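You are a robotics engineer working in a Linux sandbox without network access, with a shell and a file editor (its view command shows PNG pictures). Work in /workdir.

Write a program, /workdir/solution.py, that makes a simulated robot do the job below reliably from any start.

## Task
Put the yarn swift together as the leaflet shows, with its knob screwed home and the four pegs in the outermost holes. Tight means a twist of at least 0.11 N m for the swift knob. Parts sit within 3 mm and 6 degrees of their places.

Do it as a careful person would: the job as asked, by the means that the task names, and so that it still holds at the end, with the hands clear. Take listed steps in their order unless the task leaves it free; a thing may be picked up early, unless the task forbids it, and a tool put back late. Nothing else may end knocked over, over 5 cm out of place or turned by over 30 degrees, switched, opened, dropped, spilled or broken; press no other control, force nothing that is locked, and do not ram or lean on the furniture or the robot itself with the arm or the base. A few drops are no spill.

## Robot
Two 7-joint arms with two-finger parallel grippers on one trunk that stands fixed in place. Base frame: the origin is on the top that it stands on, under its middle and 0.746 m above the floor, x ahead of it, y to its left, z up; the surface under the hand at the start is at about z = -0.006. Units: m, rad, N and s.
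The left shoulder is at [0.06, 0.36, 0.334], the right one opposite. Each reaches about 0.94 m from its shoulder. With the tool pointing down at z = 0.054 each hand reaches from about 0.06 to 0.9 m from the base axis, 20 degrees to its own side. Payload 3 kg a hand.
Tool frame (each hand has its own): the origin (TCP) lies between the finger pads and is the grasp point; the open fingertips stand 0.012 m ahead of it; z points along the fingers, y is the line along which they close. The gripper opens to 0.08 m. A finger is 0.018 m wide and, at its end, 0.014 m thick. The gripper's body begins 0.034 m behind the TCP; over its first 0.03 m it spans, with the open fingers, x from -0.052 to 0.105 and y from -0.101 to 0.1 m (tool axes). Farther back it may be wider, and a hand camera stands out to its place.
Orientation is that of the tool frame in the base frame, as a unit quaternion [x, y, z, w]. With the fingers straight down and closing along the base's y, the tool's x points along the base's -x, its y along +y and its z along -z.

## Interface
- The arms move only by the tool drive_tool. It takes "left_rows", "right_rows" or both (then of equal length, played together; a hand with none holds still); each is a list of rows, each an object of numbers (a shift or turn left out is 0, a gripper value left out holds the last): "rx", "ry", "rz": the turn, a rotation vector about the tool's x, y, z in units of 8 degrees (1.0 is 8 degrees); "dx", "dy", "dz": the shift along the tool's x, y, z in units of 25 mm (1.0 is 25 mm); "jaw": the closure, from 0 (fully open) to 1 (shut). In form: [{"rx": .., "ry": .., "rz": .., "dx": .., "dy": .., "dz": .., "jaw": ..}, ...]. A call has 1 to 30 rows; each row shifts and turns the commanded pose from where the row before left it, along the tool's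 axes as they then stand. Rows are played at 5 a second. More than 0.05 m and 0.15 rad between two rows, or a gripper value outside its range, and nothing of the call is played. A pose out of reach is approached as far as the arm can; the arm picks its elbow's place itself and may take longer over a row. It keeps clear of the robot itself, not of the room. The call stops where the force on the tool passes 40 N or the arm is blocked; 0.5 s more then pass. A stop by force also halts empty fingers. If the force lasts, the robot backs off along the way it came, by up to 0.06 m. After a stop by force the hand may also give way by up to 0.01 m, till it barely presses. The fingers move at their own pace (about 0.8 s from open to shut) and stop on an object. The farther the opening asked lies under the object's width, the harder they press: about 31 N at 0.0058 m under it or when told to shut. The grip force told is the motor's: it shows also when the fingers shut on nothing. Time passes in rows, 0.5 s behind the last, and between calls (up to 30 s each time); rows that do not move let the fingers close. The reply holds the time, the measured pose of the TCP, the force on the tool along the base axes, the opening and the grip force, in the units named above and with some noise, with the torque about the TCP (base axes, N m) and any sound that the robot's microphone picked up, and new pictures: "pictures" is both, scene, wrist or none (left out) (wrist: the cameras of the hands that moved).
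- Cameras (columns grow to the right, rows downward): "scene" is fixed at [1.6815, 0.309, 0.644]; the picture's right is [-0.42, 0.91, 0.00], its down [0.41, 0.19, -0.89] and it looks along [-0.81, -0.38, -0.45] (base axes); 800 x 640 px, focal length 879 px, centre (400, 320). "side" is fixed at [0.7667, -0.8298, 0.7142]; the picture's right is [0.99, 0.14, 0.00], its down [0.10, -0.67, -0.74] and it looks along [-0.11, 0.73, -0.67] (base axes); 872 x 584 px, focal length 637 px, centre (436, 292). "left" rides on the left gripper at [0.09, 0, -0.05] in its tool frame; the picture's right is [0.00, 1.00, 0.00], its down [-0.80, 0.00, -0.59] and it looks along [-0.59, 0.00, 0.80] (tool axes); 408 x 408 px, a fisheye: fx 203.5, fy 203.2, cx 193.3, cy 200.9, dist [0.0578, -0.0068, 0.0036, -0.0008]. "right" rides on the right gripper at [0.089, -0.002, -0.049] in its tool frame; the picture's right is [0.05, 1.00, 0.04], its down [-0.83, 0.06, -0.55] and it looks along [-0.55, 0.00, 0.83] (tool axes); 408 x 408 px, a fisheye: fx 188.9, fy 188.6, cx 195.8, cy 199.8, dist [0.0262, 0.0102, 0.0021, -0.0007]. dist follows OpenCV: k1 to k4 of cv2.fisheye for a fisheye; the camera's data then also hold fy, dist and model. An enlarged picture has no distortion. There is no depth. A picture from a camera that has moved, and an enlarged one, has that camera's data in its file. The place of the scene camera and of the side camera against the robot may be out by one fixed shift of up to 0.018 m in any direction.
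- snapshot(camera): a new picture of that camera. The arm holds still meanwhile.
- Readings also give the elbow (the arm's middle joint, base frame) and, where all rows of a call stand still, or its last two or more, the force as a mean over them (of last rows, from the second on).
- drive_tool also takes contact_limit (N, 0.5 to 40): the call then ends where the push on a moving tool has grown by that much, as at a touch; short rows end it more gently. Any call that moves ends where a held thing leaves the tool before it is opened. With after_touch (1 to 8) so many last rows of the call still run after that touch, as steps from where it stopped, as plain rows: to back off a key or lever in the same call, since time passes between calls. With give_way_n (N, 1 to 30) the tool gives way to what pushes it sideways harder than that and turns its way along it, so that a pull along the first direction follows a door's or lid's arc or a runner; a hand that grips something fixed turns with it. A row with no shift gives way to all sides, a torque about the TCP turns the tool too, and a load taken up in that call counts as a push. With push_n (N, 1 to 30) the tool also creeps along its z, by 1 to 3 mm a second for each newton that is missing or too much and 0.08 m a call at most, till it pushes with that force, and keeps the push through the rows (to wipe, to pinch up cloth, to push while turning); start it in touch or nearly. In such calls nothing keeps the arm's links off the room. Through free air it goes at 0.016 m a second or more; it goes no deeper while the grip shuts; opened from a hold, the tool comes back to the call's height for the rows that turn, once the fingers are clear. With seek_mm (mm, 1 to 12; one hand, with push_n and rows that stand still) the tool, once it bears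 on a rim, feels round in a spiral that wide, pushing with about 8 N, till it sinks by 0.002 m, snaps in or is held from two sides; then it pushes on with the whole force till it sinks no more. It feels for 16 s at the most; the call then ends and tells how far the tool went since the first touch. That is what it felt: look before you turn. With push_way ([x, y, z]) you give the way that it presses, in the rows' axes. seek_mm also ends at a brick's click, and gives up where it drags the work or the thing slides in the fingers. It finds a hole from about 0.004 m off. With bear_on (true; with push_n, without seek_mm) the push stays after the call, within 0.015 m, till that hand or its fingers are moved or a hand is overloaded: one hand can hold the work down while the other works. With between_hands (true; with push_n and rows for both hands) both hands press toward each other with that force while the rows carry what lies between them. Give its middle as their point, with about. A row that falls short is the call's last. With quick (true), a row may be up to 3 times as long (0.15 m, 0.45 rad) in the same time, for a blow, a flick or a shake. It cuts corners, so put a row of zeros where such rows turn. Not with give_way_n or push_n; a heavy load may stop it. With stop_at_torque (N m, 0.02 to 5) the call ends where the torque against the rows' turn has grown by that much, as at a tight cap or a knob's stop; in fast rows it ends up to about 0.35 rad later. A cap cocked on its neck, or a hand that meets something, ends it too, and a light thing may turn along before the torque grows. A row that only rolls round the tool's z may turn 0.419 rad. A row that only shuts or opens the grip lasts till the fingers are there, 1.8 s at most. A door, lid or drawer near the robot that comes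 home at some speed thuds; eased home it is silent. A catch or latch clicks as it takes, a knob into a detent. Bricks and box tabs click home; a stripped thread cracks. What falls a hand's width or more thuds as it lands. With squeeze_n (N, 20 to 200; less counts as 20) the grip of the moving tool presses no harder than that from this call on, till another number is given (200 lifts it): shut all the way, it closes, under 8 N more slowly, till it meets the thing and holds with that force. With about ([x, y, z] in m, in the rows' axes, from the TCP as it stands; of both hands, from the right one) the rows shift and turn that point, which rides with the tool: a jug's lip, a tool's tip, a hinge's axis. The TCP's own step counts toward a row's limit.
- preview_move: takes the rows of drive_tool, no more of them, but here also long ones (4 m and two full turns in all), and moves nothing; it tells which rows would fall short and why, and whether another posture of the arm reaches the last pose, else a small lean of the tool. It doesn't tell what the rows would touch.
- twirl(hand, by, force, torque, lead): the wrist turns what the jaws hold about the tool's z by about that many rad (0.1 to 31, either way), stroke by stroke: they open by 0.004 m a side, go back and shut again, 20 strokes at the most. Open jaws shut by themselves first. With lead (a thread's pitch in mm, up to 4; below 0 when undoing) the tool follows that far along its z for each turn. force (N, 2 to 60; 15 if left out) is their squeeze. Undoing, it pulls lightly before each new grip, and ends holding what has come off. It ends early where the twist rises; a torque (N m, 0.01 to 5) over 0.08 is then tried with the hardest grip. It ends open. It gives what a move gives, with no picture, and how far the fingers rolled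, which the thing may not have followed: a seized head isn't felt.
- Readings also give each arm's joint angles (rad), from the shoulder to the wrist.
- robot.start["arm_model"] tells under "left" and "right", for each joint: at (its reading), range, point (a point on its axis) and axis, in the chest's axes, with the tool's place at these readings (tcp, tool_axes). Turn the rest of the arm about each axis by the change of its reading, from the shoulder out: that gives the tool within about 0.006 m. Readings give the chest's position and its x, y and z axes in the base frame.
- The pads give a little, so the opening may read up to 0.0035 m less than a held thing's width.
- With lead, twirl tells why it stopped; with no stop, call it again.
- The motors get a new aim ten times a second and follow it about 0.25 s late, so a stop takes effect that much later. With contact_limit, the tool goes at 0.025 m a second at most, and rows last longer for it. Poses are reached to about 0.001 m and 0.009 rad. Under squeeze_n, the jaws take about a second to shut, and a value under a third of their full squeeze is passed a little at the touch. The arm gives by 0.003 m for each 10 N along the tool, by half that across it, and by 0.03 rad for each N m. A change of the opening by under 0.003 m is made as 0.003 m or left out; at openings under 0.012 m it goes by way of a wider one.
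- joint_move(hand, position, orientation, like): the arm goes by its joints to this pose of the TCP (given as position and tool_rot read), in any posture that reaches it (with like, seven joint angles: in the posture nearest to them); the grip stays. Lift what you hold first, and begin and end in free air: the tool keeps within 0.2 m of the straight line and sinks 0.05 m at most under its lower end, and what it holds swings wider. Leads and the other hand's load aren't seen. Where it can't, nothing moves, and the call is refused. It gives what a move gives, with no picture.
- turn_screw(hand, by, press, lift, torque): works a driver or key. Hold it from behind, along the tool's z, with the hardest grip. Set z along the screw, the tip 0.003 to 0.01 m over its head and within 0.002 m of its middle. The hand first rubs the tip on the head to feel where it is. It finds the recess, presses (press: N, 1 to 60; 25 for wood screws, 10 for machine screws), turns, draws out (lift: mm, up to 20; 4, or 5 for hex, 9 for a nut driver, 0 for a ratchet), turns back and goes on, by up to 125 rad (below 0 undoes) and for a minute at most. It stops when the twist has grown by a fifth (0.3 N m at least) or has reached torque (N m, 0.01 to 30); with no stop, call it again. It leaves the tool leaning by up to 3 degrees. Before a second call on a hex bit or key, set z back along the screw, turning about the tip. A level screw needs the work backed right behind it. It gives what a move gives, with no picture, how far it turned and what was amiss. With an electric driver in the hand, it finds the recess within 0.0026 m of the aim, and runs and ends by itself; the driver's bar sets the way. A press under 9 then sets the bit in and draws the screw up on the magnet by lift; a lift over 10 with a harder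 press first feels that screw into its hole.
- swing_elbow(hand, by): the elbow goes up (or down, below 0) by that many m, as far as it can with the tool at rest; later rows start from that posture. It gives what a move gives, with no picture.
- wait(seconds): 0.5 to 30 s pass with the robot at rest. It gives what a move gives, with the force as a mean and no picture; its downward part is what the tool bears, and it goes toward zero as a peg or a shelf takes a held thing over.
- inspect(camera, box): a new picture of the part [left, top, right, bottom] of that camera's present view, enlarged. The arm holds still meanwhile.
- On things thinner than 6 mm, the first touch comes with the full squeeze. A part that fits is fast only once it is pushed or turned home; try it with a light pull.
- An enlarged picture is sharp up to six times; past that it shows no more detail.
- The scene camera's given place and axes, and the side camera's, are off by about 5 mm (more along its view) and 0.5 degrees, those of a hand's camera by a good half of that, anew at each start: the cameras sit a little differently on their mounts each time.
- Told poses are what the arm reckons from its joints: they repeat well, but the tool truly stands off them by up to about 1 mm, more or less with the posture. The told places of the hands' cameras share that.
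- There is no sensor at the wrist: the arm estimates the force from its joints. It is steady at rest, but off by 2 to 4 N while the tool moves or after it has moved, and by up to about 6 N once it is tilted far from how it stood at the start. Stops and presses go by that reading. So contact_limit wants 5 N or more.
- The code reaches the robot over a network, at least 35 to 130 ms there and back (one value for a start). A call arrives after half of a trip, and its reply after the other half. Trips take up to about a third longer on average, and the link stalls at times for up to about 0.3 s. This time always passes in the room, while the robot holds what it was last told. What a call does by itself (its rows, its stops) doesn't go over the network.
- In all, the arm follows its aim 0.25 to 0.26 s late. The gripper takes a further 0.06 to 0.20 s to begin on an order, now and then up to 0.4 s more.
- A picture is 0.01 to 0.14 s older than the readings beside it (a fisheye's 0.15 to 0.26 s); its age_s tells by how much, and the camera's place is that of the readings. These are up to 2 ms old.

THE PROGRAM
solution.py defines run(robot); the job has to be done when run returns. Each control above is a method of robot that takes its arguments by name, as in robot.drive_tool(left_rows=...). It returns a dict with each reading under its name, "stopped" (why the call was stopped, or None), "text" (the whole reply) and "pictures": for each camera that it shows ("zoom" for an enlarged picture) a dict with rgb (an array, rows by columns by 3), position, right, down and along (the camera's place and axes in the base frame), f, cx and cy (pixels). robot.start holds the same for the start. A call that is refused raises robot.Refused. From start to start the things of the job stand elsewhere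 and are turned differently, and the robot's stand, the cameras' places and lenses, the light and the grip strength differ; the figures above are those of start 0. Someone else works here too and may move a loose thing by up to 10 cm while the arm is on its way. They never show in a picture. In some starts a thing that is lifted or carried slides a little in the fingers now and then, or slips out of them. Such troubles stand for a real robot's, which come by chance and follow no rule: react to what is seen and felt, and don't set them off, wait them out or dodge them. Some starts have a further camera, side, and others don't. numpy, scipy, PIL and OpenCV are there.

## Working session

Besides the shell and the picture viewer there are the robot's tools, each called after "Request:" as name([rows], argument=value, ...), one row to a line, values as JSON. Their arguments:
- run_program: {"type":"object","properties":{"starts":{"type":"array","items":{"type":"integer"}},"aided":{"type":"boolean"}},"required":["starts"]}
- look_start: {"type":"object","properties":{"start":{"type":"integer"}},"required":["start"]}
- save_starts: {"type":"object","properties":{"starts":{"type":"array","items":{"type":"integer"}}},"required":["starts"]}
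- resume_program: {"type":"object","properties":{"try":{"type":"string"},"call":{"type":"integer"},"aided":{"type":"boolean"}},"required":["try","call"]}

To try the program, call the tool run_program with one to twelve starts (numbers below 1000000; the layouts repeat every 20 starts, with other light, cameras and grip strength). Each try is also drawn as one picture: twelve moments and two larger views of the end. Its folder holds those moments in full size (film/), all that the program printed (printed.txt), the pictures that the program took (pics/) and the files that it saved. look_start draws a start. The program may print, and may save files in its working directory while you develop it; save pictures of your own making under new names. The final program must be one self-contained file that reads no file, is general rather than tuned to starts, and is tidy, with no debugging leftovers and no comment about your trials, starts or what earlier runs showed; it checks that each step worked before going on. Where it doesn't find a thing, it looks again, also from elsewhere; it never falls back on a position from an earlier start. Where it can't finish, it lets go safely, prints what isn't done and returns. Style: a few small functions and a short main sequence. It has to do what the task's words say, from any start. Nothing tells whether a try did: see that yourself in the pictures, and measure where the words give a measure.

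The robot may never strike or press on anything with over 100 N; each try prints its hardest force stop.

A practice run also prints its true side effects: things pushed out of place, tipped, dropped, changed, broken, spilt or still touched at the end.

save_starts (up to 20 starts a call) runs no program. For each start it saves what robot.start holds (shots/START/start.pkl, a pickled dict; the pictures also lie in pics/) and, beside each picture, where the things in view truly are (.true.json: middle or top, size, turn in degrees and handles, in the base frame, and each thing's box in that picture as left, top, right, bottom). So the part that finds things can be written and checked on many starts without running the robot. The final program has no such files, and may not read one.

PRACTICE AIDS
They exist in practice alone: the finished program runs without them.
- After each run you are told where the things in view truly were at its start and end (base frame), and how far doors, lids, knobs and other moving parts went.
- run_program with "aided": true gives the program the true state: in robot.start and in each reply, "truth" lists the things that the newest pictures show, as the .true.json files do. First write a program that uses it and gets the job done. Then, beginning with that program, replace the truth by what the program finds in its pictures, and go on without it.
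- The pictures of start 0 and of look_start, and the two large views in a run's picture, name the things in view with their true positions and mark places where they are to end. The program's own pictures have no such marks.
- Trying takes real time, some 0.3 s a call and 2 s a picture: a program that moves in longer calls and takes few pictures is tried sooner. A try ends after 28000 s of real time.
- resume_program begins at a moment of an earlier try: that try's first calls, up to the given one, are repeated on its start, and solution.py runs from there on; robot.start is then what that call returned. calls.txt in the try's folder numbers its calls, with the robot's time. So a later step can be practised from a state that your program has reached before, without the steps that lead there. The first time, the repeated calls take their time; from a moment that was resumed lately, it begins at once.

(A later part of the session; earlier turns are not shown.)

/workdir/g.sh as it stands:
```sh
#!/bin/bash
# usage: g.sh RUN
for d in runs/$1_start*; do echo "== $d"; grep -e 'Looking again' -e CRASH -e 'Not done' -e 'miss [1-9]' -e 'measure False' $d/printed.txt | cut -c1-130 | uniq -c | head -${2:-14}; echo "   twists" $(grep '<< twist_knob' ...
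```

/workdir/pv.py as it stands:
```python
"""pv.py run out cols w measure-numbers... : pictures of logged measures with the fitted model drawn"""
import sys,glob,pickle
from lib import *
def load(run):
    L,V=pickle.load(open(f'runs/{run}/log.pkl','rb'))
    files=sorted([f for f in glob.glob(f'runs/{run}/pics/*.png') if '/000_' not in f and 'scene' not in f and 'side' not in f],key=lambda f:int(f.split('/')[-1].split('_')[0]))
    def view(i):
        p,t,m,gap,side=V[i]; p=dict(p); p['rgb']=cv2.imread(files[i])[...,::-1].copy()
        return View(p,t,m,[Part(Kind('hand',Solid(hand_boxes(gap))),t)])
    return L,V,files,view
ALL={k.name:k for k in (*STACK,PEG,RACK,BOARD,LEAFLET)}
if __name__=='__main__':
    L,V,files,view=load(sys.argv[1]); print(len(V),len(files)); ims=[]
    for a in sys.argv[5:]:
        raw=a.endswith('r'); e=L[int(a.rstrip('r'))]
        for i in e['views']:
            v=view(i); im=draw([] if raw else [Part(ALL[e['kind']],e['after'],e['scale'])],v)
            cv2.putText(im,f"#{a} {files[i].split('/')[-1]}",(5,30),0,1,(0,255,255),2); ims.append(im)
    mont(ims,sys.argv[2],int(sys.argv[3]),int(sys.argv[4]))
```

Request:
run_program(starts=[118,137,121,122,123,124,126,127,131,132,133,138], aided=true)

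```text
start 118: the program ran to its end; ended at 994 s after 595 calls; force stops 0; side effects: none; picture: runs/031_start118/film.png
truly, at the start (base frame, m): cross foot middle [0.439, -0.126, 0.014], turned 7.0 degrees; turned spacer middle [0.668, -0.276, 0.024], turned -145.0 degrees; swift arm middle [0.727, -0.359, 0.005], turned 40.0 degrees; swift arm middle [0.85, -0.097, 0.013], turned -124.0 degrees; nylon ring middle [0.439, -0.477, 0.008], turned 168.0 degrees; skein peg middle [0.693, 0.025, 0.053], turned 57.0 degrees; skein peg middle [0.723, 0.055, 0.053], turned 29.0 degrees; skein peg middle [0.753, 0.086, 0.053], turned -72.0 degrees; skein peg middle [0.783, 0.116, 0.053], turned 93.0 degrees; swift knob middle [0.74, -0.105, 0.015], turned -1.0 degrees; yarn swift leaflet middle [0.297, 0.009, 0.13], turned 45.0 degrees; spindle foot middle [0.614, -0.164, 0.053], turned 45.0 degrees; green project board middle [0.637, -0.187, 0.009], turned 45.0 degrees
truly, at the end (base frame, m): cross foot middle [0.611, -0.164, 0.016], turned 129.0 degrees; turned spacer middle [0.611, -0.164, 0.046], turned 89.0 degrees; swift arm middle [0.611, -0.164, 0.074], turned 38.0 degrees; swift arm middle [0.61, -0.164, 0.074], turned -52.0 degrees; nylon ring middle [0.611, -0.164, 0.086], turned -110.0 degrees; skein peg middle [0.498, -0.252, 0.114], turned -87.0 degrees; skein peg middle [0.697, -0.277, 0.114], turned 38.0 degrees; skein peg middle [0.523, -0.051, 0.114], turned 161.0 degrees; skein peg middle [0.723, -0.076, 0.114], turned 71.0 degrees; swift knob middle [0.611, -0.164, 0.102], turned 83.0 degrees; teal t-shirt middle [0.507, 0.478, 0.025], its own corners (two of the hem, then the upper outer ends) [[0.539, 0.42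, -0.001], [0.58, 0.503, -0.001], [0.577, 0.543, -0.002], [0.48, 0.388, -0.002]], the middle of its top edge [0.451, 0.563, -0.001], 20% lying open

start 137: the program ran to its end; ended at 1060 s after 633 calls; force stops 0; side effects: none; picture: runs/031_start137/film.png
truly, at the start (base frame, m): cross foot middle [0.306, -0.243, 0.015], turned -130.0 degrees; turned spacer middle [0.727, -0.305, 0.018], turned 16.0 degrees; swift arm middle [0.495, -0.368, 0.016], turned 91.0 degrees; swift arm middle [0.839, -0.041, 0.016], turned -137.0 degrees; nylon ring middle [0.405, -0.296, 0.011], turned -124.0 degrees; skein peg middle [0.689, 0.067, 0.055], turned 7.0 degrees; skein peg middle [0.718, 0.097, 0.055], turned 133.0 degrees; skein peg middle [0.747, 0.127, 0.055], turned -132.0 degrees; skein peg middle [0.776, 0.158, 0.055], turned -125.0 degrees; swift knob middle [0.778, -0.232, 0.015], turned 0.0 degrees; teal t-shirt middle [0.497, 0.521, 0.028], its own corners (two of the hem, then the upper outer ends) [[0.53, 0.464, 0.001], [0.57, 0.547, 0.001], [0.567, 0.587, 0.001], [0.472, 0.431, 0.001]], the middle of its top edge [0.44, 0.605, 0.002], 20% lying open; spindle foot middle [0.613, -0.119, 0.054], turned 46.0 degrees; green project board middle [0.637, -0.142, 0.012], turned 46.0 degrees
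truly, at the end (base frame, m): cross foot middle [0.61, -0.12, 0.018], turned 136.0 degrees; turned spacer middle [0.61, -0.12, 0.048], turned 16.0 degrees; swift arm middle [0.611, -0.121, 0.075], turned 44.0 degrees; swift arm middle [0.611, -0.121, 0.075], turned 134.0 degrees; nylon ring middle [0.61, -0.121, 0.087], turned -85.0 degrees; skein peg middle [0.708, -0.221, 0.115], turned 19.0 degrees; skein peg middle [0.513, -0.02, 0.115], turned 133.0 degrees; skein peg middle [0.51, -0.218, 0.115], turned -102.0 degrees; skein peg middle [0.711, -0.024, 0.115], turned -139.0 degrees; swift knob middle [0.611, -0.12, 0.103], turned 171.0 degrees; teal t-shirt middle [0.497, 0.521, 0.028], its own corners (two of the hem, then the upper outer ends) [[0.53, 0.464, 0.001], [0.57, 0.547, 0.001], [0.567, 0.587, 0.001], [0.472, 0.431, 0.001]], the middle of its top edge [0.44, 0.605, 0.002], 20% lying open

start 121: the program ran to its end; ended at 1136 s after 669 calls; force stops 0; side effects: none; picture: runs/031_start121/film.png
truly, at the start (base frame, m): cross foot middle [0.527, -0.37, 0.004], turned 77.0 degrees; turned spacer middle [0.754, -0.308, 0.02], turned -99.0 degrees; swift arm middle [0.824, -0.385, 0.009], turned -103.0 degrees; swift arm middle [0.907, 0.101, 0.009], turned -91.0 degrees; nylon ring middle [0.706, -0.355, 0.004], turned 56.0 degrees; skein peg middle [0.671, 0.112, 0.049], turned 88.0 degrees; skein peg middle [0.705, 0.156, 0.051], turned -54.0 degrees; skein peg middle [0.714, 0.199, 0.051], turned 78.0 degrees; skein peg middle [0.7, 0.248, 0.049], turned -28.0 degrees; swift knob middle [0.808, -0.023, 0.012], turned 155.0 degrees; yarn swift leaflet middle [0.392, -0.115, 0.125], turned 88.0 degrees; spindle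 foot middle [0.733, -0.096, 0.05], turned 78.0 degrees
truly, at the end (base frame, m): cross foot middle [0.734, -0.097, 0.012], turned -13.0 degrees; turned spacer middle [0.735, -0.097, 0.044], turned -56.0 degrees; swift arm middle [0.734, -0.098, 0.072], turned -104.0 degrees; swift arm middle [0.734, -0.098, 0.072], turned -15.0 degrees; nylon ring middle [0.734, -0.097, 0.085], turned -7.0 degrees; skein peg middle [0.699, -0.241, 0.114], turned 69.0 degrees; skein peg middle [0.877, -0.136, 0.114], turned -102.0 degrees; skein peg middle [0.591, -0.059, 0.114], turned 62.0 degrees; skein peg middle [0.77, 0.046, 0.114], turned -46.0 degrees; swift knob middle [0.734, -0.097, 0.102], turned 77.0 degrees; teal t-shirt middle [0.297, 0.384, 0.02], its own corners (two of the hem, then the upper outer ends) [[0.355, 0.353, -0.006], [0.344, 0.445, -0.006], [0.32, 0.477, -0.006], [0.323, 0.295, -0.006]], the middle of its top edge [0.203, 0.425, -0.006], 20% lying open
truly, parts that move: pink mailer right front ear turns from 90 (shut) to 0 (open) degrees: -0 at the start, -0 to -0 on the way, -0 at the end; pink mailer front wall turns from 90 (shut) to 0 (open) degrees: -0 at the start, -0 to -0 on the way, -0 at the end

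start 122: the program ran to its end; ended at 1051 s after 671 calls; force stops 0; side effects: none; picture: runs/031_start122/film.png
truly, at the start (base frame, m): cross foot middle [0.375, -0.224, 0.018], turned -155.0 degrees; turned spacer middle [0.704, -0.281, 0.027], turned 148.0 degrees; swift arm middle [0.542, -0.37, 0.017], turned 42.0 degrees; swift arm middle [0.86, -0.04, 0.017], turned 55.0 degrees; nylon ring middle [0.42, -0.385, 0.012], turned 129.0 degrees; skein peg middle [0.66, 0.085, 0.056], turned -150.0 degrees; skein peg middle [0.705, 0.101, 0.058], turned -151.0 degrees; skein peg middle [0.732, 0.136, 0.058], turned 30.0 degrees; skein peg middle [0.759, 0.171, 0.058], turned 7.0 degrees; swift knob middle [0.745, -0.03, 0.019], turned -53.0 degrees; spindle foot middle [0.623, -0.137, 0.057], turned 53.0 degrees; green project board middle [0.65, -0.157, 0.013], turned 53.0 degrees; yarn swift leaflet middle [0.285, -0.009, 0.133], turned 56.0 degrees
truly, at the end (base frame, m): cross foot middle [0.623, -0.137, 0.02], turned -40.0 degrees; turned spacer middle [0.623, -0.136, 0.051], turned -52.0 degrees; swift arm middle [0.623, -0.136, 0.079], turned 49.0 degrees; swift arm middle [0.623, -0.136, 0.079], turned 137.0 degrees; nylon ring middle [0.623, -0.136, 0.092], turned 113.0 degrees; skein peg middle [0.731, -0.236, 0.121], turned -126.0 degrees; skein peg middle [0.72, -0.026, 0.121], turned -154.0 degrees; skein peg middle [0.515, -0.036, 0.121], turned 67.0 degrees; skein peg middle [0.526, -0.246, 0.121], turned 34.0 degrees; swift knob middle [0.624, -0.136, 0.108], turned 126.0 degrees; teal t-shirt middle [0.434, 0.484, 0.028], its own corners (two of the hem, then the upper outer ends) [[0.473, 0.432, 0.002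], [0.503, 0.519, 0.002], [0.495, 0.558, 0.001], [0.42, 0.392, 0.001]], the middle of its top edge [0.367, 0.561, 0.002], 20% lying open

start 123: the program ran to its end; ended at 1059 s after 684 calls; force stops 0; side effects: none; picture: runs/031_start123/film.png
truly, at the start (base frame, m): cross foot middle [0.356, -0.204, 0.011], turned 45.0 degrees; turned spacer middle [0.584, -0.348, 0.019], turned 52.0 degrees; swift arm middle [0.505, -0.389, 0.008], turned -112.0 degrees; swift arm middle [0.726, -0.023, 0.008], turned -115.0 degrees; nylon ring middle [0.384, -0.461, 0.003], turned 42.0 degrees; skein peg middle [0.548, 0.078, 0.049], turned 59.0 degrees; skein peg middle [0.57, 0.116, 0.049], turned 7.0 degrees; skein peg middle [0.593, 0.154, 0.049], turned 177.0 degrees; skein peg middle [0.615, 0.192, 0.049], turned -70.0 degrees; swift knob middle [0.61, -0.076, 0.01], turned 109.0 degrees; spindle foot middle [0.515, -0.131, 0.049], turned 59.0 degrees; green project board middle [0.545, -0.149, 0.004], turned 59.0 degrees; yarn swift leaflet middle [0.227, 0.046, 0.124], turned 64.0 degrees
truly, at the end (base frame, m): cross foot middle [0.511, -0.132, 0.011], turned -31.0 degrees; turned spacer middle [0.512, -0.132, 0.042], turned -140.0 degrees; swift arm middle [0.512, -0.133, 0.071], turned -122.0 degrees; swift arm middle [0.512, -0.133, 0.071], turned 148.0 degrees; nylon ring middle [0.511, -0.132, 0.083], turned 68.0 degrees; skein peg middle [0.636, -0.212, 0.112], turned 59.0 degrees; skein peg middle [0.387, -0.054, 0.112], turned 33.0 degrees; skein peg middle [0.59, -0.008, 0.112], turned -170.0 degrees; skein peg middle [0.434, -0.258, 0.112], turned -62.0 degrees; swift knob middle [0.511, -0.132, 0.1], turned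 -140.0 degrees; teal t-shirt middle [0.257, 0.464, 0.019], its own corners (two of the hem, then the upper outer ends) [[0.302, 0.417, -0.007], [0.322, 0.506, -0.007], [0.31, 0.545, -0.008], [0.253, 0.371, -0.008]], the middle of its top edge [0.182, 0.533, -0.007], 20% lying open

start 124: the program ran to its end; ended at 1017 s after 613 calls; force stops 0; side effects: none; picture: runs/031_start124/film.png
truly, at the start (base frame, m): cross foot middle [0.489, -0.16, 0.011], turned -105.0 degrees; turned spacer middle [0.737, -0.284, 0.015], turned -97.0 degrees; swift arm middle [0.479, -0.361, 0.008], turned -164.0 degrees; swift arm middle [0.843, 0.042, 0.008], turned -109.0 degrees; nylon ring middle [0.704, -0.35, -0.004], turned 124.0 degrees; skein peg middle [0.661, 0.14, 0.049], turned 146.0 degrees; skein peg middle [0.662, 0.188, 0.047], turned -46.0 degrees; skein peg middle [0.705, 0.214, 0.049], turned -74.0 degrees; skein peg middle [0.727, 0.251, 0.049], turned 60.0 degrees; swift knob middle [0.699, 0.104, 0.011], turned 173.0 degrees; spindle foot middle [0.63, -0.064, 0.048], turned 60.0 degrees; green project board middle [0.659, -0.081, 0.004], turned 60.0 degrees; yarn swift leaflet middle [0.311, 0.077, 0.125], turned 76.0 degrees
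truly, at the end (base frame, m): cross foot middle [0.628, -0.066, 0.011], turned -31.0 degrees; turned spacer middle [0.627, -0.066, 0.042], turned -81.0 degrees; swift arm middle [0.627, -0.067, 0.07], turned -122.0 degrees; swift arm middle [0.627, -0.067, 0.07], turned -32.0 degrees; nylon ring middle [0.627, -0.067, 0.082], turned -146.0 degrees; skein peg middle [0.749, -0.142, 0.11], turned 116.0 degrees; skein peg middle [0.703, 0.056, 0.11], turned -64.0 degrees; skein peg middle [0.504, 0.009, 0.11], turned -31.0 degrees; skein peg middle [0.552, -0.189, 0.11], turned 88.0 degrees; swift knob middle [0.627, -0.066, 0.098], turned 155.0 degrees; teal t-shirt middle [0.37, 0.531, 0.02], its own corners (two of the hem, then the upper outer ends) [[0.415, 0.483, -0.006], [0.434, 0.573, -0.006], [0.422, 0.612, -0.007], [0.366, 0.438, -0.007]], the middle of its top edge [0.294, 0.6, -0.006], 20% lying open
truly, parts that move: pink mailer right front ear turns from 90 (shut) to 0 (open) degrees: -0 at the start, -0 to -0 on the way, -0 at the end; pink mailer front wall turns from 90 (shut) to 0 (open) degrees: -0 at the start, -0 to -0 on the way, -0 at the end; pink mailer left inner wall turns from 90 (shut) to 0 (open) degrees: 0 at the start, 0 to 0 on the way, 0 at the end; pink mailer left front ear turns from 90 (shut) to 0 (open) degrees: -0 at the start, -0 to -0 on the way, -0 at the end; pink mailer left outer wall turns from 90 (shut) to 0 (open) degrees: -0 at the start, -0 to -0 on the way, -0 at the end; pink mailer left wall top turns from 90 (shut) to 0 (open) degrees: 0 at the start, 0 to 0 on the way, 0 at the end

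start 126: the program ran to its end; ended at 992 s after 600 calls; force stops 0; side effects: none; picture: runs/031_start126/film.png
truly, at the start (base frame, m): cross foot middle [0.428, -0.229, 0.011], turned -146.0 degrees; turned spacer middle [0.448, -0.483, 0.019], turned -96.0 degrees; swift arm middle [0.685, -0.37, 0.008], turned -127.0 degrees; swift arm middle [0.868, -0.079, 0.008], turned -123.0 degrees; nylon ring middle [0.423, -0.427, 0.003], turned 166.0 degrees; skein peg middle [0.698, 0.036, 0.049], turned -38.0 degrees; skein peg middle [0.726, 0.069, 0.049], turned 70.0 degrees; skein peg middle [0.754, 0.103, 0.049], turned -129.0 degrees; skein peg middle [0.782, 0.136, 0.049], turned 28.0 degrees; swift knob middle [0.773, -0.048, 0.01], turned -50.0 degrees; spindle foot middle [0.632, -0.163, 0.049], turned 50.0 degrees; green project board middle [0.658, -0.185, 0.004], turned 50.0 degrees; yarn swift leaflet middle [0.307, -0.01, 0.124], turned 61.0 degrees
truly, at the end (base frame, m): cross foot middle [0.632, -0.164, 0.011], turned -40.0 degrees; turned spacer middle [0.632, -0.164, 0.042], turned 87.0 degrees; swift arm middle [0.632, -0.163, 0.07], turned -131.0 degrees; swift arm middle [0.632, -0.164, 0.07], turned -41.0 degrees; nylon ring middle [0.632, -0.164, 0.083], turned -75.0 degrees; skein peg middle [0.538, -0.274, 0.112], turned -38.0 degrees; skein peg middle [0.743, -0.259, 0.112], turned 129.0 degrees; skein peg middle [0.727, -0.052, 0.111], turned -133.0 degrees; skein peg middle [0.521, -0.068, 0.111], turned 72.0 degrees; swift knob middle [0.632, -0.164, 0.099], turned -5.0 degrees; teal t-shirt middle [0.475, 0.466, 0.019], its own corners (two of the hem, then the upper outer ends) [[0.511, 0.412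, -0.007], [0.545, 0.497, -0.007], [0.539, 0.538, -0.007], [0.455, 0.375, -0.007]], the middle of its top edge [0.412, 0.547, -0.007], 20% lying open

start 127: the program ran to its end; ended at 2340 s after 1532 calls; force stops 0; side effects: none; picture: runs/031_start127/film.png
truly, at the start (base frame, m): cross foot middle [0.395, -0.12, 0.012], turned 63.0 degrees; turned spacer middle [0.719, -0.246, 0.023], turned 123.0 degrees; swift arm middle [0.578, -0.323, 0.012], turned -129.0 degrees; swift arm middle [0.835, 0.004, 0.012], turned -127.0 degrees; nylon ring middle [0.479, -0.355, 0.007], turned -153.0 degrees; skein peg middle [0.67, 0.125, 0.054], turned 53.0 degrees; skein peg middle [0.697, 0.161, 0.054], turned 53.0 degrees; skein peg middle [0.724, 0.197, 0.054], turned -157.0 degrees; skein peg middle [0.736, 0.255, 0.052], turned 103.0 degrees; swift knob middle [0.696, 0.036, 0.015], turned 138.0 degrees; spindle foot middle [0.615, -0.084, 0.054], turned 53.0 degrees; green project board middle [0.643, -0.104, 0.008], turned 53.0 degrees; teal t-shirt middle [0.422, 0.535, 0.023], its own corners (two of the hem, then the upper outer ends) [[0.461, 0.483, -0.003], [0.49, 0.57, -0.003], [0.482, 0.61, -0.004], [0.408, 0.443, -0.004]], the middle of its top edge [0.354, 0.612, -0.003], 20% lying open
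truly, at the end (base frame, m): cross foot middle [0.568, 0.096, 0.014], turned 135.0 degrees; turned spacer middle [0.567, 0.099, 0.046], turned 113.0 degrees; swift arm middle [0.565, 0.1, 0.075], turned 8.0 degrees; swift arm middle [0.565, 0.1, 0.075], turned 97.0 degrees; nylon ring middle [0.564, 0.101, 0.088], turned 167.0 degrees; skein peg middle [0.545, 0.253, 0.111], turned -163.0 degrees; skein peg middle [0.583, -0.046, 0.124], turned 39.0 degrees; skein peg middle [0.414, 0.083, 0.113], turned -22.0 degrees; skein peg middle [0.711, 0.123, 0.124], turned -149.0 degrees; swift knob middle [0.562, 0.101, 0.104], turned 33.0 degrees; teal t-shirt middle [0.422, 0.535, 0.023], its own corners (two of the hem, then the upper outer ends) [[0.461, 0.483, -0.003], [0.49, 0.57, -0.003], [0.482, 0.61, -0.004], [0.408, 0.443, -0.004]], the middle of its top edge [0.354, 0.612, -0.003], 20% lying open

start 131: the program ran to its end; ended at 971 s after 618 calls; force stops 0; side effects: none; picture: runs/031_start131/film.png
truly, at the start (base frame, m): cross foot middle [0.449, -0.107, 0.014], turned 5.0 degrees; turned spacer middle [0.77, -0.263, 0.016], turned -143.0 degrees; swift arm middle [0.622, -0.336, 0.013], turned -114.0 degrees; swift arm middle [0.852, 0.024, 0.013], turned -129.0 degrees; nylon ring middle [0.524, -0.266, 0.009], turned -44.0 degrees; skein peg middle [0.669, 0.104, 0.052], turned 57.0 degrees; skein peg middle [0.677, 0.159, 0.05], turned 130.0 degrees; skein peg middle [0.715, 0.174, 0.052], turned 71.0 degrees; skein peg middle [0.722, 0.226, 0.05], turned -139.0 degrees; swift knob middle [0.758, -0.171, 0.016], turned -133.0 degrees; yarn swift leaflet middle [0.285, 0.013, 0.13], turned 57.0 degrees; spindle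 foot middle [0.63, -0.093, 0.052], turned 57.0 degrees; green project board middle [0.658, -0.11, 0.01], turned 57.0 degrees
truly, at the end (base frame, m): cross foot middle [0.633, -0.093, 0.016], turned 144.0 degrees; turned spacer middle [0.633, -0.094, 0.046], turned -133.0 degrees; swift arm middle [0.633, -0.093, 0.073], turned -127.0 degrees; swift arm middle [0.632, -0.093, 0.073], turned -37.0 degrees; nylon ring middle [0.633, -0.094, 0.085], turned -152.0 degrees; skein peg middle [0.548, -0.204, 0.112], turned 40.0 degrees; skein peg middle [0.743, -0.178, 0.112], turned -160.0 degrees; skein peg middle [0.521, -0.008, 0.112], turned 53.0 degrees; skein peg middle [0.717, 0.018, 0.112], turned -144.0 degrees; swift knob middle [0.633, -0.093, 0.1], turned -109.0 degrees; teal t-shirt middle [0.395, 0.514, 0.025], its own corners (two of the hem, then the upper outer ends) [[0.438, 0.465, -0.001], [0.462, 0.553, -0.001], [0.451, 0.592, -0.001], [0.388, 0.421, -0.001]], the middle of its top edge [0.323, 0.586, -0.001], 20% lying open

start 132: the program ran to its end; ended at 691 s after 676 calls; force stops 0; side effects: none; picture: runs/031_start132/film.png
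truly, at the start (base frame, m): cross foot middle [0.412, -0.13, 0.014], turned -176.0 degrees; turned spacer middle [0.407, -0.374, 0.023], turned 135.0 degrees; swift arm middle [0.562, -0.369, 0.013], turned -129.0 degrees; swift arm middle [0.858, -0.03, 0.013], turned -124.0 degrees; nylon ring middle [0.622, -0.407, 0.005], turned 77.0 degrees; skein peg middle [0.68, 0.071, 0.053], turned -142.0 degrees; skein peg middle [0.708, 0.103, 0.053], turned 49.0 degrees; skein peg middle [0.736, 0.135, 0.053], turned -114.0 degrees; skein peg middle [0.742, 0.176, 0.051], turned -174.0 degrees; swift knob middle [0.755, -0.037, 0.015], turned 55.0 degrees; spindle foot middle [0.612, -0.122, 0.052], turned 49.0 degrees; green project board middle [0.637, -0.144, 0.009], turned 49.0 degrees
truly, at the end (base frame, m): cross foot middle [0.612, -0.122, 0.016], turned -41.0 degrees; turned spacer middle [0.506, -0.346, 0.022], turned 134.0 degrees; swift arm middle [0.562, -0.369, 0.013], turned -129.0 degrees; swift arm middle [0.858, -0.03, 0.013], turned -124.0 degrees; nylon ring middle [0.622, -0.407, 0.005], turned 77.0 degrees; skein peg middle [0.68, 0.071, 0.053], turned -142.0 degrees; skein peg middle [0.708, 0.103, 0.053], turned 49.0 degrees; skein peg middle [0.736, 0.135, 0.053], turned -114.0 degrees; skein peg middle [0.742, 0.176, 0.051], turned -174.0 degrees; swift knob middle [0.476, -0.324, 0.015], turned -87.0 degrees; teal t-shirt middle [0.466, 0.511, 0.025], its own corners (two of the hem, then the upper outer ends) [[0.501, 0.456, -0.002], [0.537, 0.541, -0.002], [0.532, 0.581, -0.002], [0.445, 0.42, -0.002]], the middle of its top edge [0.405, 0.593, -0.001], 20% lying open

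start 133: the program ran to its end; ended at 1236 s after 726 calls; force stops 0; side effects: none; picture: runs/031_start133/film.png
truly, at the start (base frame, m): cross foot middle [0.468, -0.009, 0.01], turned 59.0 degrees; turned spacer middle [0.527, -0.214, 0.021], turned -128.0 degrees; swift arm middle [0.612, -0.271, 0.01], turned -134.0 degrees; swift arm middle [0.831, 0.084, 0.01], turned -124.0 degrees; nylon ring middle [0.637, -0.296, 0.006], turned 32.0 degrees; skein peg middle [0.636, 0.182, 0.048], turned -121.0 degrees; skein peg middle [0.678, 0.2, 0.05], turned 30.0 degrees; skein peg middle [0.701, 0.235, 0.05], turned 56.0 degrees; skein peg middle [0.725, 0.271, 0.05], turned -117.0 degrees; swift knob middle [0.751, -0.129, 0.013], turned -110.0 degrees; yarn swift leaflet middle [0.345, 0.144, 0.127], turned 70.0 degrees; spindle foot middle [0.612, -0.037, 0.05], turned 56.0 degrees; green project board middle [0.64, -0.055, 0.007], turned 56.0 degrees
truly, at the end (base frame, m): cross foot middle [0.611, -0.04, 0.013], turned -41.0 degrees; turned spacer middle [0.611, -0.04, 0.044], turned -31.0 degrees; swift arm middle [0.611, -0.041, 0.071], turned -132.0 degrees; swift arm middle [0.611, -0.04, 0.071], turned -42.0 degrees; nylon ring middle [0.611, -0.04, 0.084], turned 49.0 degrees; skein peg middle [0.717, -0.136, 0.112], turned -25.0 degrees; skein peg middle [0.707, 0.066, 0.112], turned 25.0 degrees; skein peg middle [0.505, 0.056, 0.112], turned 93.0 degrees; skein peg middle [0.515, -0.146, 0.112], turned -84.0 degrees; swift knob middle [0.611, -0.04, 0.1], turned -77.0 degrees; teal t-shirt middle [0.384, 0.572, 0.022], its own corners (two of the hem, then the upper outer ends) [[0.426, 0.522, -0.004], [0.451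, 0.611, -0.004], [0.44, 0.65, -0.005], [0.375, 0.479, -0.005]], the middle of its top edge [0.313, 0.645, -0.004], 20% lying open

start 138: the program ran to its end; ended at 1064 s after 631 calls; force stops 0; side effects: none; picture: runs/031_start138/film.png
truly, at the start (base frame, m): cross foot middle [0.439, -0.126, 0.014], turned 7.0 degrees; turned spacer middle [0.668, -0.276, 0.024], turned -145.0 degrees; swift arm middle [0.727, -0.359, 0.005], turned 40.0 degrees; swift arm middle [0.85, -0.097, 0.013], turned -124.0 degrees; nylon ring middle [0.439, -0.477, 0.008], turned 168.0 degrees; skein peg middle [0.693, 0.025, 0.053], turned 57.0 degrees; skein peg middle [0.723, 0.055, 0.053], turned 29.0 degrees; skein peg middle [0.753, 0.086, 0.053], turned -72.0 degrees; skein peg middle [0.783, 0.116, 0.053], turned 93.0 degrees; swift knob middle [0.74, -0.105, 0.015], turned -1.0 degrees; yarn swift leaflet middle [0.297, 0.009, 0.13], turned 45.0 degrees; spindle foot middle [0.614, -0.164, 0.053], turned 45.0 degrees; green project board middle [0.637, -0.187, 0.009], turned 45.0 degrees
truly, at the end (base frame, m): cross foot middle [0.618, -0.162, 0.016], turned 133.0 degrees; turned spacer middle [0.617, -0.162, 0.046], turned -27.0 degrees; swift arm middle [0.617, -0.162, 0.074], turned 42.0 degrees; swift arm middle [0.617, -0.162, 0.074], turned -48.0 degrees; nylon ring middle [0.617, -0.162, 0.086], turned -104.0 degrees; skein peg middle [0.511, -0.258, 0.114], turned 67.0 degrees; skein peg middle [0.713, -0.268, 0.114], turned 42.0 degrees; skein peg middle [0.521, -0.057, 0.114], turned 151.0 degrees; skein peg middle [0.723, -0.067, 0.114], turned 75.0 degrees; swift knob middle [0.618, -0.162, 0.102], turned -139.0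 degrees; teal t-shirt middle [0.507, 0.478, 0.025], its own corners (two of the hem, then the upper outer ends) [[0.539, 0.42, -0.001], [0.58, 0.503, -0.001], [0.577, 0.543, -0.002], [0.48, 0.388, -0.002]], the middle of its top edge [0.451, 0.563, -0.001], 20% lying open
```

```bash
cd /workdir && ./g.sh 031 12
```

```text
== runs/031_start118
   twists 0.11 0.16 0.17 0.17 0.38
== runs/031_start121
      2 Looking again, as the upper arm had to be drawn nearer.
      1   ledge 16 miss 1
   twists 0.09 0.14 0.16 0.19 0.19 0.4
== runs/031_start122
      1   #44 measure False 0.13 ring [ 416.5 -388.1   10.4] tilt [-1. -1.] yaw 52.7 d [-3.66 -3.3   2.78] r [ 1.   -0.99  0.  ]
      1 Looking again, as the ring is not where it was.
      1   ledge 7 miss 1
   twists 0.09 0.03 0.19 0.46 0.47
== runs/031_start123
      1 Looking again, as the cross foot slipped out of the fingers.
      1   ledge 76 miss 1
      1   ledge 12 miss 1
      1   ledge 12 miss 2
   twists 0.11 0.14 0.19 0.2 0.48
== runs/031_start124
      1   ledge 16 miss 1
      1   ledge 9 miss 1
   twists 0.22 0.19 0.05 -0.1 0.25
== runs/031_start126
      1   ledge 16 miss 1
   twists 0.06 0.08 0.04 0.16 0.12 0.19 0.32 0.23
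== runs/031_start127
      1 Looking again, as the peg does not sit right.
      1   #94 measure False 0.24 peg [ 739.7 -166.5  117.2] tilt [-2.6 -8.8] yaw 33.4 d [ 1.25  9.1  -3.13] r [ 9.69 -2.87 -0.01]
      1   #95 measure False 0.52 peg [ 755.2 -146.   140.6] tilt [-14.5 -27.8] yaw 29.1 d [-0.17 -0.37  0.43] r [ 0.23 -0.16 -0.03]
      1 Looking again, as the peg sat badly in the fingers.
      1 Looking again, as the peg does not sit right.
      1   #101 measure False 0.44 peg [ 727.6 -100.1   70. ] tilt [-5.3 -8.1] yaw -61.5 d [4.49 3.45 0.1 ] r [ 4.77 -4.53 -0.2 ]
      1 Looking again, as the peg is not where it was.
      1   #105 measure False 0.45 upper arm [660.8  27.9  66.1] tilt [-0.1  0.1] yaw -63.7 d [ 0.29  1.64 -0.1 ] r [ 0.02 -0.01  1.62]
      1 Looking again, as the peg does not sit right.
      1   #110 measure False 0.40 upper arm [657.8  25.2  66.3] tilt [-0.1  0.1] yaw -62.8 d [-2.75 -1.13  0.16] r [ 0.   -0.01  2.55]
      1 Looking again, as the peg does not sit right.
      1   #112 measure False 0.36 peg [ 734.1 -103.8   67.5] tilt [-4.7 -4. ] yaw -65.4 d [6.91 3.38 1.01] r [ 1.17 -4.77 -0.24]
   twists 0.11 0.14 0.16 0.18 0.41 0.43
== runs/031_start131
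   twists 0.07 0.15 0.14 0.19 0.33 0.36
== runs/031_start132
      1 Looking again, as the cross foot slipped out of the fingers.
      1   #18 measure False 0.22 spacer [ 417.1 -385.     9.3] tilt [-27.2   2.9] yaw 52.2 d [ 10.05 -11.38   4.63] r [ -3.07 -28.31  -0.0
      1 Looking again, as the spacer is not where it was.
      1 Looking again, as the spacer slipped out of the fingers.
      9 Looking again, as no hand can bring the spacer to its place.
      1 Not done: spacer, lower arm, upper arm, ring, knob, tightening, peg, peg, peg, peg
   twists
== runs/031_start133
      1   ledge 74 miss 1
      1   #35 measure False 0.00 spindle foot [611.3 -38.7   1.2] tilt [-0.   0.1] yaw -123.5 d [0. 0. 0.] r [-0.  0. -0.]
      1   ledge 36 miss 1
      1   ledge 16 miss 1
      1   ledge 9 miss 1
      1   #56 measure False 0.13 ring [ 642.4 -295.8    4.9] tilt [-1.1  0.9] yaw 56.4 d [5.38 0.55 5.13] r [-0.87 -1.14 -0.  ]
      1 Looking again, as the ring is not where it was.
      1   #79 measure False 0.41 upper arm [613.8 -43.5  62.2] tilt [-1.  1.] yaw -41.3 d [ 3.74 -4.34 -0.16] r [-1.43 -0.48 -8.37]
   twists 0.06 0.1 0.18 0.2 0.16 0.5
== runs/031_start137
      1   ledge 15 miss 1
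   twists 0.13 0.09 0.18 0.19 0.36
== runs/031_start138
      1   ledge 9 miss 1
      1   ledge 9 miss 2
   twists 0.06 0.14 0.12 0.21 0.2 0.54
```

```bash
cd /workdir && n=$(grep -n 'peg does not sit right' runs/031_start127/printed.txt | head -1 | cut -d: -f1); sed -n "$((n-28)),$((n+95))p" runs/031_start127/printed.txt | grep -v -e 'seen True' -e 'TRUTH [^s]' -e 'jump.* 38[0-9]\.\]' | cut -c1-190
```

```text
>> approach peg
  t976.0 jump left [724. 196. 170.] yaw -52 lean 0 gap 25.9 dq 0.00
  t976.9 jump left [724. 196. 143.] yaw -52 lean 0 gap 25.9 dq 0.00
  #85 measure True 0.92 peg [724.2 195.2   3.3] tilt [ 0.2 -0.4] yaw 53.1 d [-0.19 -0.49  0.96] r [ 0.36  0.18 -0.  ]
<< approach left 0.8 [ 0.  0. 71.] pitch 0 cpu 0.6
  t979.5 gap 27.0 -> 25.9 grip 0.0 F [0.4 1.1 1.8] 
  t980.3 drive left True [725. 194. 124.] d [ 0.19 -0.37  0.49] r [ 0.12  0.05 -0.1 ] F [0.2 1.6 1.2] gap 25.9  
  t983.2 drive left True [725. 194.  74.] d [-0.33 -0.38  0.29] r [ 0.12  0.05 -0.1 ] F [-0.5  0.4  0.4] gap 25.9  
  #86 measure True 0.94 peg [724.1 194.8   4.4] tilt [ 0.  -0.2] yaw 53.1 d [-0.65  0.43  1.49] r [0.13 0.03 0.  ]
  t985.8 gap 0.0 -> 13.9 grip 41.6 F [-0.6  0.5  0.2] 
  t988.4 drive left True [725. 194. 184.] d [-0.17  0.01  0.49] r [ 0.15  0.04 -0.1 ] F [ 0.1 -0.2  0.4] gap 13.9  
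  t990.5 jump left [715.  25. 191.] yaw -72 lean 0 gap 13.9 dq 0.02
  #87 measure True 0.93 peg [715.4  28.2 113.3] tilt [-0.3 -0.5] yaw 32.7 d [-0.19  1.27 -6.44] r [ 0.51 -0.1   0.  ]
  #88 measure True 0.94 lower arm [613.8 -85.5  66.4] tilt [ 0.  -0.1] yaw -132.4 d [ 0.17  0.1  -0.  ] r [-0.   0.  -0.1]
  t994.2 drive left True [715.  24. 182.] d [ 0.14 -0.06 -0.19] r [-0.16  0.04  0.08] F [0.6 1.7 0.5] gap 13.9  
>> press_home
  ledge 16 miss 0
  t995.6 drive left True [715.  24. 165.] d [-0.06 -0.16  0.41] r [-0.16  0.04  0.08] F [-0.1  1.1  0.9] gap 13.9  
  t999.9 drive left True [715.  24. 158.] d [0.04 0.54 0.31] r [-0.16  0.04  0.08] F [0.9 0.8 0.7] gap 13.7  
  t1018.0 press True d [ 0.94 -0.36  3.76] r [-0.07 -0.03 -0.4 ] F [-0.1  0.2  6.4] 
  t1019.8 drive left True [715.  24. 146.] d [-0.16 -0.16 -0.48] r [ 0.16  0.09 -0.15] F [-0.3  1.1  1.3] gap 13.4  
  #89 measure True 0.94 peg [714.1  25.1  68.3] tilt [ 0.3 -0.2] yaw 32.5 d [-0.75 -0.28  0.02] r [-0.03  0.15  0.  ]
<< press_home 0.93 lower arm [613.  -85.8  66.4] tilt [-0.1  0.3] yaw -132.4 off [ 0.1 -0.   0.4] cpu 0.3
  t1022.5 gap 25.4 -> 25.4 grip 0.1 F [-0.3  1.1  1.1] 
  t1024.1 drive left True [715.  24. 216.] d [0.22 0.76 0.16] r [ 0.17  0.11 -0.11] F [-0.3  0.6 -0.8] gap 25.4  
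  #90 measure True 0.58 lower arm [614.7 -88.9  65.8] tilt [ 0.  -0.1] yaw -131.1 d [ 0.83 -3.42 -0.63] r [0.01 0.01 1.31]
  #91 measure True 0.55 peg [723.6  39.6  71.4] tilt [-2.7 -7.9] yaw 32.2 d [ 9.48 14.47  3.15] r [ 7.69 -2.95 -0.05]
<< transfer True peg [723.6  39.6  71.4] tilt [-2.7 -7.9] yaw 32.2 off [-18.3  -2.3   3.5] cpu 2.1
Looking again, as the peg does not sit right.
TRUTH swift arm [0.626, -0.076, 0.076] -131.0 0
TRUTH swift arm [0.626, -0.076, 0.076] -41.0 180
TRUTH skein peg [0.739, -0.174, 0.119] 65.0 0
TRUTH skein peg [0.513, 0.023, 0.119] -86.0 1
TRUTH skein peg [0.721, 0.037, 0.119] -171.0 4
TRUTH skein peg [0.528, -0.189, 0.119] 70.0 1
TRUTH swift knob [0.626, -0.076, 0.106] -143.0 0
TRUTH spindle foot [0.626, -0.076, 0.054] 49.0 0
>> take_stock
  t1034.5 gap 80.0 -> 79.9 grip 0.1 F [ 1.  -1.4 -0.2] 
  t1052.0 gap 80.0 -> 79.9 grip 0.1 F [ 0.7  1.4 -0.4] 
>> locate_board
<< locate_board 0.96 board [ 641.4 -105.3    2.3] tilt [0. 0.] yaw 53.2 cpu 0.5
  seen False upper arm 0.21
>> search
<< search 0.62 upper arm [625.1 -76.4  68.3] tilt [-0.2  0.5] yaw -131.1 | 0.49 upper arm [ 656.  -102.7   67.6] tilt [-1.  -0.7] yaw 139.0 cpu 1.9
>> transfer peg
>> approach peg
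  t1074.9 jump right [720.  30. 212.] yaw 62 lean 8 gap 79.9 dq 0.01
  #92 measure True 0.81 peg [724.6  37.9  69.7] tilt [-4.  -1.6] yaw 32.3 d [ 1.01 -1.74 -1.73] r [-6.3  -1.33 -0.48]
<< approach right 2.1 [ 0.  0. 71.] pitch 0 cpu 0.7
  t1078.5 gap 27.0 -> 26.9 grip 0.1 F [-0.4 -0.3  3.3] 
  t1079.6 drive right True [717.  37. 191.] d [ 0.25 -0.32  0.27] r [ 0.12 -0.14  0.08] F [-0.7 -0.8 -0.9] gap 26.9  
  t1082.4 drive right True [720.  36. 141.] d [0.17 0.63 0.01] r [ 0.06 -0.05  0.18] F [ 0.2 -0.6  1.4] gap 26.9  
  #93 measure True 0.83 peg [724.5  37.1  69.5] tilt [-3.8 -0.8] yaw 32.3 d [-0.13 -0.77 -0.27] r [-0.79  0.26 -0.05]
  t1085.4 gap 0.0 -> 13.9 grip 42.2 F [ 0.2 -0.6  1.4] 
  t1088.0 drive right True [720.  36. 251.] d [-0.01 -0.19  0.38] r [0.22 0.14 0.09] F [ 0.3 -0.1 -5.6] gap 13.9  
  t1089.5 jump right [ 739. -175.  220.] yaw 64 lean 0 gap 13.9 dq 0.02
  t1090.5 jump right [ 739. -175.  190.] yaw 64 lean 0 gap 13.9 dq 0.02
  #94 measure False 0.24 peg [ 739.7 -166.5  117.2] tilt [-2.6 -8.8] yaw 33.4 d [ 1.25  9.1  -3.13] r [ 9.69 -2.87 -0.01]
  #95 measure False 0.52 peg [ 755.2 -146.   140.6] tilt [-14.5 -27.8] yaw 29.1 d [-0.17 -0.37  0.43] r [ 0.23 -0.16 -0.03]
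  t1095.6 jump right [ 739. -175.  220.] yaw 64 lean 0 gap 13.9 dq 0.02
  t1097.2 jump right [720.  36. 251.] yaw 62 lean 4 gap 13.9 dq 0.02
  t1099.0 drive right False [720.  36. 141.] d [ 0.89  0.21 98.98] r [ 0.06 -0.23 -0.34] F [ 1.9  0.3 -0.1] gap 13.9 stopped in row 6 (right hand): the force on the tool changed by as much a
  t1100.0 gap 25.9 -> 25.9 grip 0.1 F [0.8 0.7 1.2] 
  t1102.0 drive right True [720.  36. 350.] d [-0.4 -0.1 -1.7] r [-0.02 -0.01  0.57] F [ 1.1  0.5 -0.3] gap 25.9  
Looking again, as the peg sat badly in the fingers.
TRUTH swift arm [0.655, 0.029, 0.087] -151.0 7
TRUTH swift arm [0.655, 0.029, 0.087] -62.0 173
TRUTH skein peg [0.724, -0.106, 0.123] 44.0 6
TRUTH skein peg [0.581, 0.157, 0.136] -106.0 6
TRUTH skein peg [0.783, 0.096, 0.149] 178.0 6
TRUTH skein peg [0.521, -0.046, 0.112] 50.0 6
TRUTH swift knob [0.653, 0.026, 0.117] -101.0 7
TRUTH spindle foot [0.657, 0.031, 0.065] 91.0 7
>> take_stock
  t1110.7 gap 80.0 -> 79.7 grip 0.0 F [-0.9 -0.7  1.1] 
>> locate_board
<< locate_board 0.93 board [ 641.6 -105.3    2.3] tilt [0. 0.] yaw 53.2 cpu 0.5
  seen False upper arm 0.06
>> search
<< search 0.70 upper arm [655.2  29.2  77.9] tilt [-4.6 -5.1] yaw 118.3 | 0.34 upper arm [843.5 232.5  68.1] tilt [-6.  -9.1] yaw 143.4 cpu 1.3
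  seen False peg 0.23
  seen False peg 0.56
  seen False peg 0.4
>> search
<< search 0.40 peg [601.4 122.9   2.5] tilt [0.3 0.7] yaw 53.2 | 0.36 peg [691.5 -64.1  -3.2] tilt [ 7.7 -2.8] yaw 53.3 cpu 2.9
>> search
<< search 0.39 peg [601.3 122.9   2.5] tilt [0.3 0.8] yaw 53.2 | 0.34 peg [691.9 -66.2  -3.1] tilt [ 7.4 -1.5] yaw 53.4 cpu 2.9
>> search
<< search 0.40 peg [601.4 122.9   2.5] tilt [0.2 0.7] yaw 53.2 | 0.33 peg [691.8 -67.7  -3.1] tilt [ 7.5 -0.6] yaw 53.4 cpu 2.9
>> search
<< search 0.40 peg [592.1 128.3   2.9] tilt [ 5.7 -2.4] yaw 53.2 | 0.37 peg [691.3 -62.3  -3. ] tilt [ 7.9 -3.8] yaw 53.3 cpu 2.9
```

```bash
cd /workdir && awk '$2>1015 && $2<1027' runs/031_start127/calls.txt; python pv.py 031_start127 v/a.png 3 500 89r 90r 91r
```

```text
561 1018.0 s drive_tool
562 1019.8 s drive_tool
563 1020.9 s wait
564 1021.0 s inspect
565 1021.1 s inspect
566 1022.5 s drive_tool
567 1024.1 s drive_tool
568 1025.2 s wait
569 1025.3 s inspect
570 1025.5 s inspect
571 1025.8 s inspect
572 1025.9 s inspect
640 640
```

View /workdir/v/a.png

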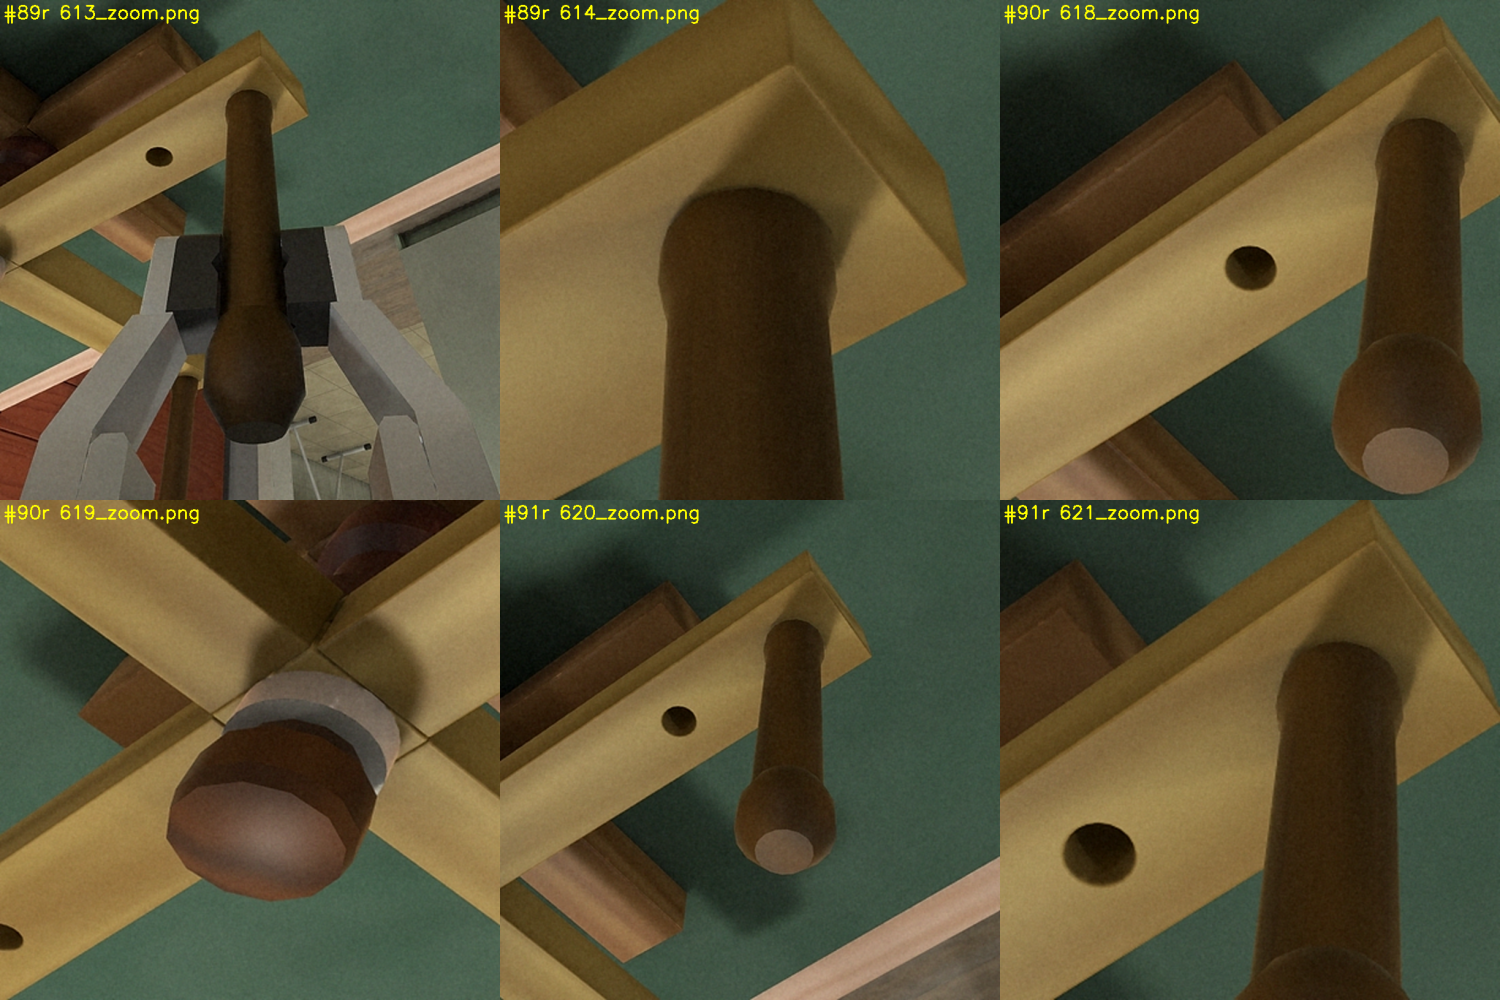

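```bash
cd /workdir && cat > solution.py <<'E'
def run(robot):
    def tr(tag):
        r=robot.snapshot(camera='left')
        print(tag,r['time_s'],r['left_position'],r['left_finger_gap'],r['left_wrist_force'],[(t['name'][:9],t['centre'],t.get('tilt')) for t in r['truth'] if 'knob' in t['name'] or ('peg' in t['name'] and t['centre'][0]>.65 and t['centre'][1]>-.05)])
    tr('start')
    r=robot.drive_tool(left_rows=[{'jaw':1-25.4/80}]); tr('open')
    for i in range(5):
        robot.drive_tool(left_rows=[{'dz':-14/25}]); tr('up')
E
```

```text
(no output)
```

Request:
resume_program(try="031_start127", call=565, aided=true)

```text
start 127: the program crashed; ended at 1021 s after 1 calls; force stops 0; side effects: swift peg2 is still touched; picture: runs/032_start127/film.png
truly, at the start (base frame, m): cross foot middle [0.395, -0.12, 0.012], turned 63.0 degrees; turned spacer middle [0.719, -0.246, 0.023], turned 123.0 degrees; swift arm middle [0.578, -0.323, 0.012], turned -129.0 degrees; swift arm middle [0.835, 0.004, 0.012], turned -127.0 degrees; nylon ring middle [0.479, -0.355, 0.007], turned -153.0 degrees; skein peg middle [0.67, 0.125, 0.054], turned 53.0 degrees; skein peg middle [0.697, 0.161, 0.054], turned 53.0 degrees; skein peg middle [0.724, 0.197, 0.054], turned -157.0 degrees; skein peg middle [0.736, 0.255, 0.052], turned 103.0 degrees; swift knob middle [0.696, 0.036, 0.015], turned 138.0 degrees; spindle foot middle [0.615, -0.084, 0.054], turned 53.0 degrees; green project board middle [0.643, -0.104, 0.008], turned 53.0 degrees; teal t-shirt middle [0.422, 0.535, 0.023], its own corners (two of the hem, then the upper outer ends) [[0.461, 0.483, -0.003], [0.49, 0.57, -0.003], [0.482, 0.61, -0.004], [0.408, 0.443, -0.004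]], the middle of its top edge [0.354, 0.612, -0.003], 20% lying open
truly, at the end (base frame, m): cross foot middle [0.615, -0.084, 0.015], turned -41.0 degrees; turned spacer middle [0.615, -0.085, 0.047], turned -63.0 degrees; swift arm middle [0.614, -0.085, 0.076], turned -132.0 degrees; swift arm middle [0.614, -0.085, 0.076], turned -42.0 degrees; nylon ring middle [0.614, -0.085, 0.089], turned -15.0 degrees; skein peg middle [0.726, -0.185, 0.119], turned 63.0 degrees; skein peg middle [0.503, 0.016, 0.119], turned -87.0 degrees; skein peg middle [0.715, 0.027, 0.118], turned -171.0 degrees; skein peg middle [0.514, -0.196, 0.119], turned 69.0 degrees; swift knob middle [0.615, -0.084, 0.106], turned -143.0 degrees; spindle foot middle [0.615, -0.084, 0.054], turned 48.0 degrees; green project board middle [0.643, -0.105, 0.008], turned 53.0 degrees; yarn swift leaflet middle [0.301, 0.062, 0.128], turned 56.0 degrees
Traceback (most recent call last):
  File "solution.py", line 5, in run
    tr('start')
    ~~^^^^^^^^^
  File "solution.py", line 4, in tr
    print(tag,r['time_s'],r['left_position'],r['left_finger_gap'],r['left_wrist_force'],[(t['name'][:9],t['centre'],t.get('tilt')) for t in r['truth'] if 'knob' in t['name'] or ('peg' in t['name'] and t['centre'][0]>.65 and t['centre'][1]>-.05)])
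              ~^^^^^^^^^^
KeyError: 'time_s'
```

```bash
cd /workdir && cat > solution.py <<'E'
def run(robot):
    def tr(tag,q):
        r=robot.snapshot(camera='left')
        print(tag,q['time_s'],q['left_position'],q['left_finger_gap'],q['left_wrist_force'],[(t['name'][:9],t['centre'],t.get('tilt')) for t in r['truth'] if 'knob' in t['name'] or ('peg' in t['name'] and t['centre'][0]>.65 and t['centre'][1]>-.05)])
    tr('open',robot.drive_tool(left_rows=[{'jaw':1-25.4/80}]))
    for i in range(5):
        tr('up',robot.drive_tool(left_rows=[{'dz':-14/25}]))
E
```

```text
(no output)
```

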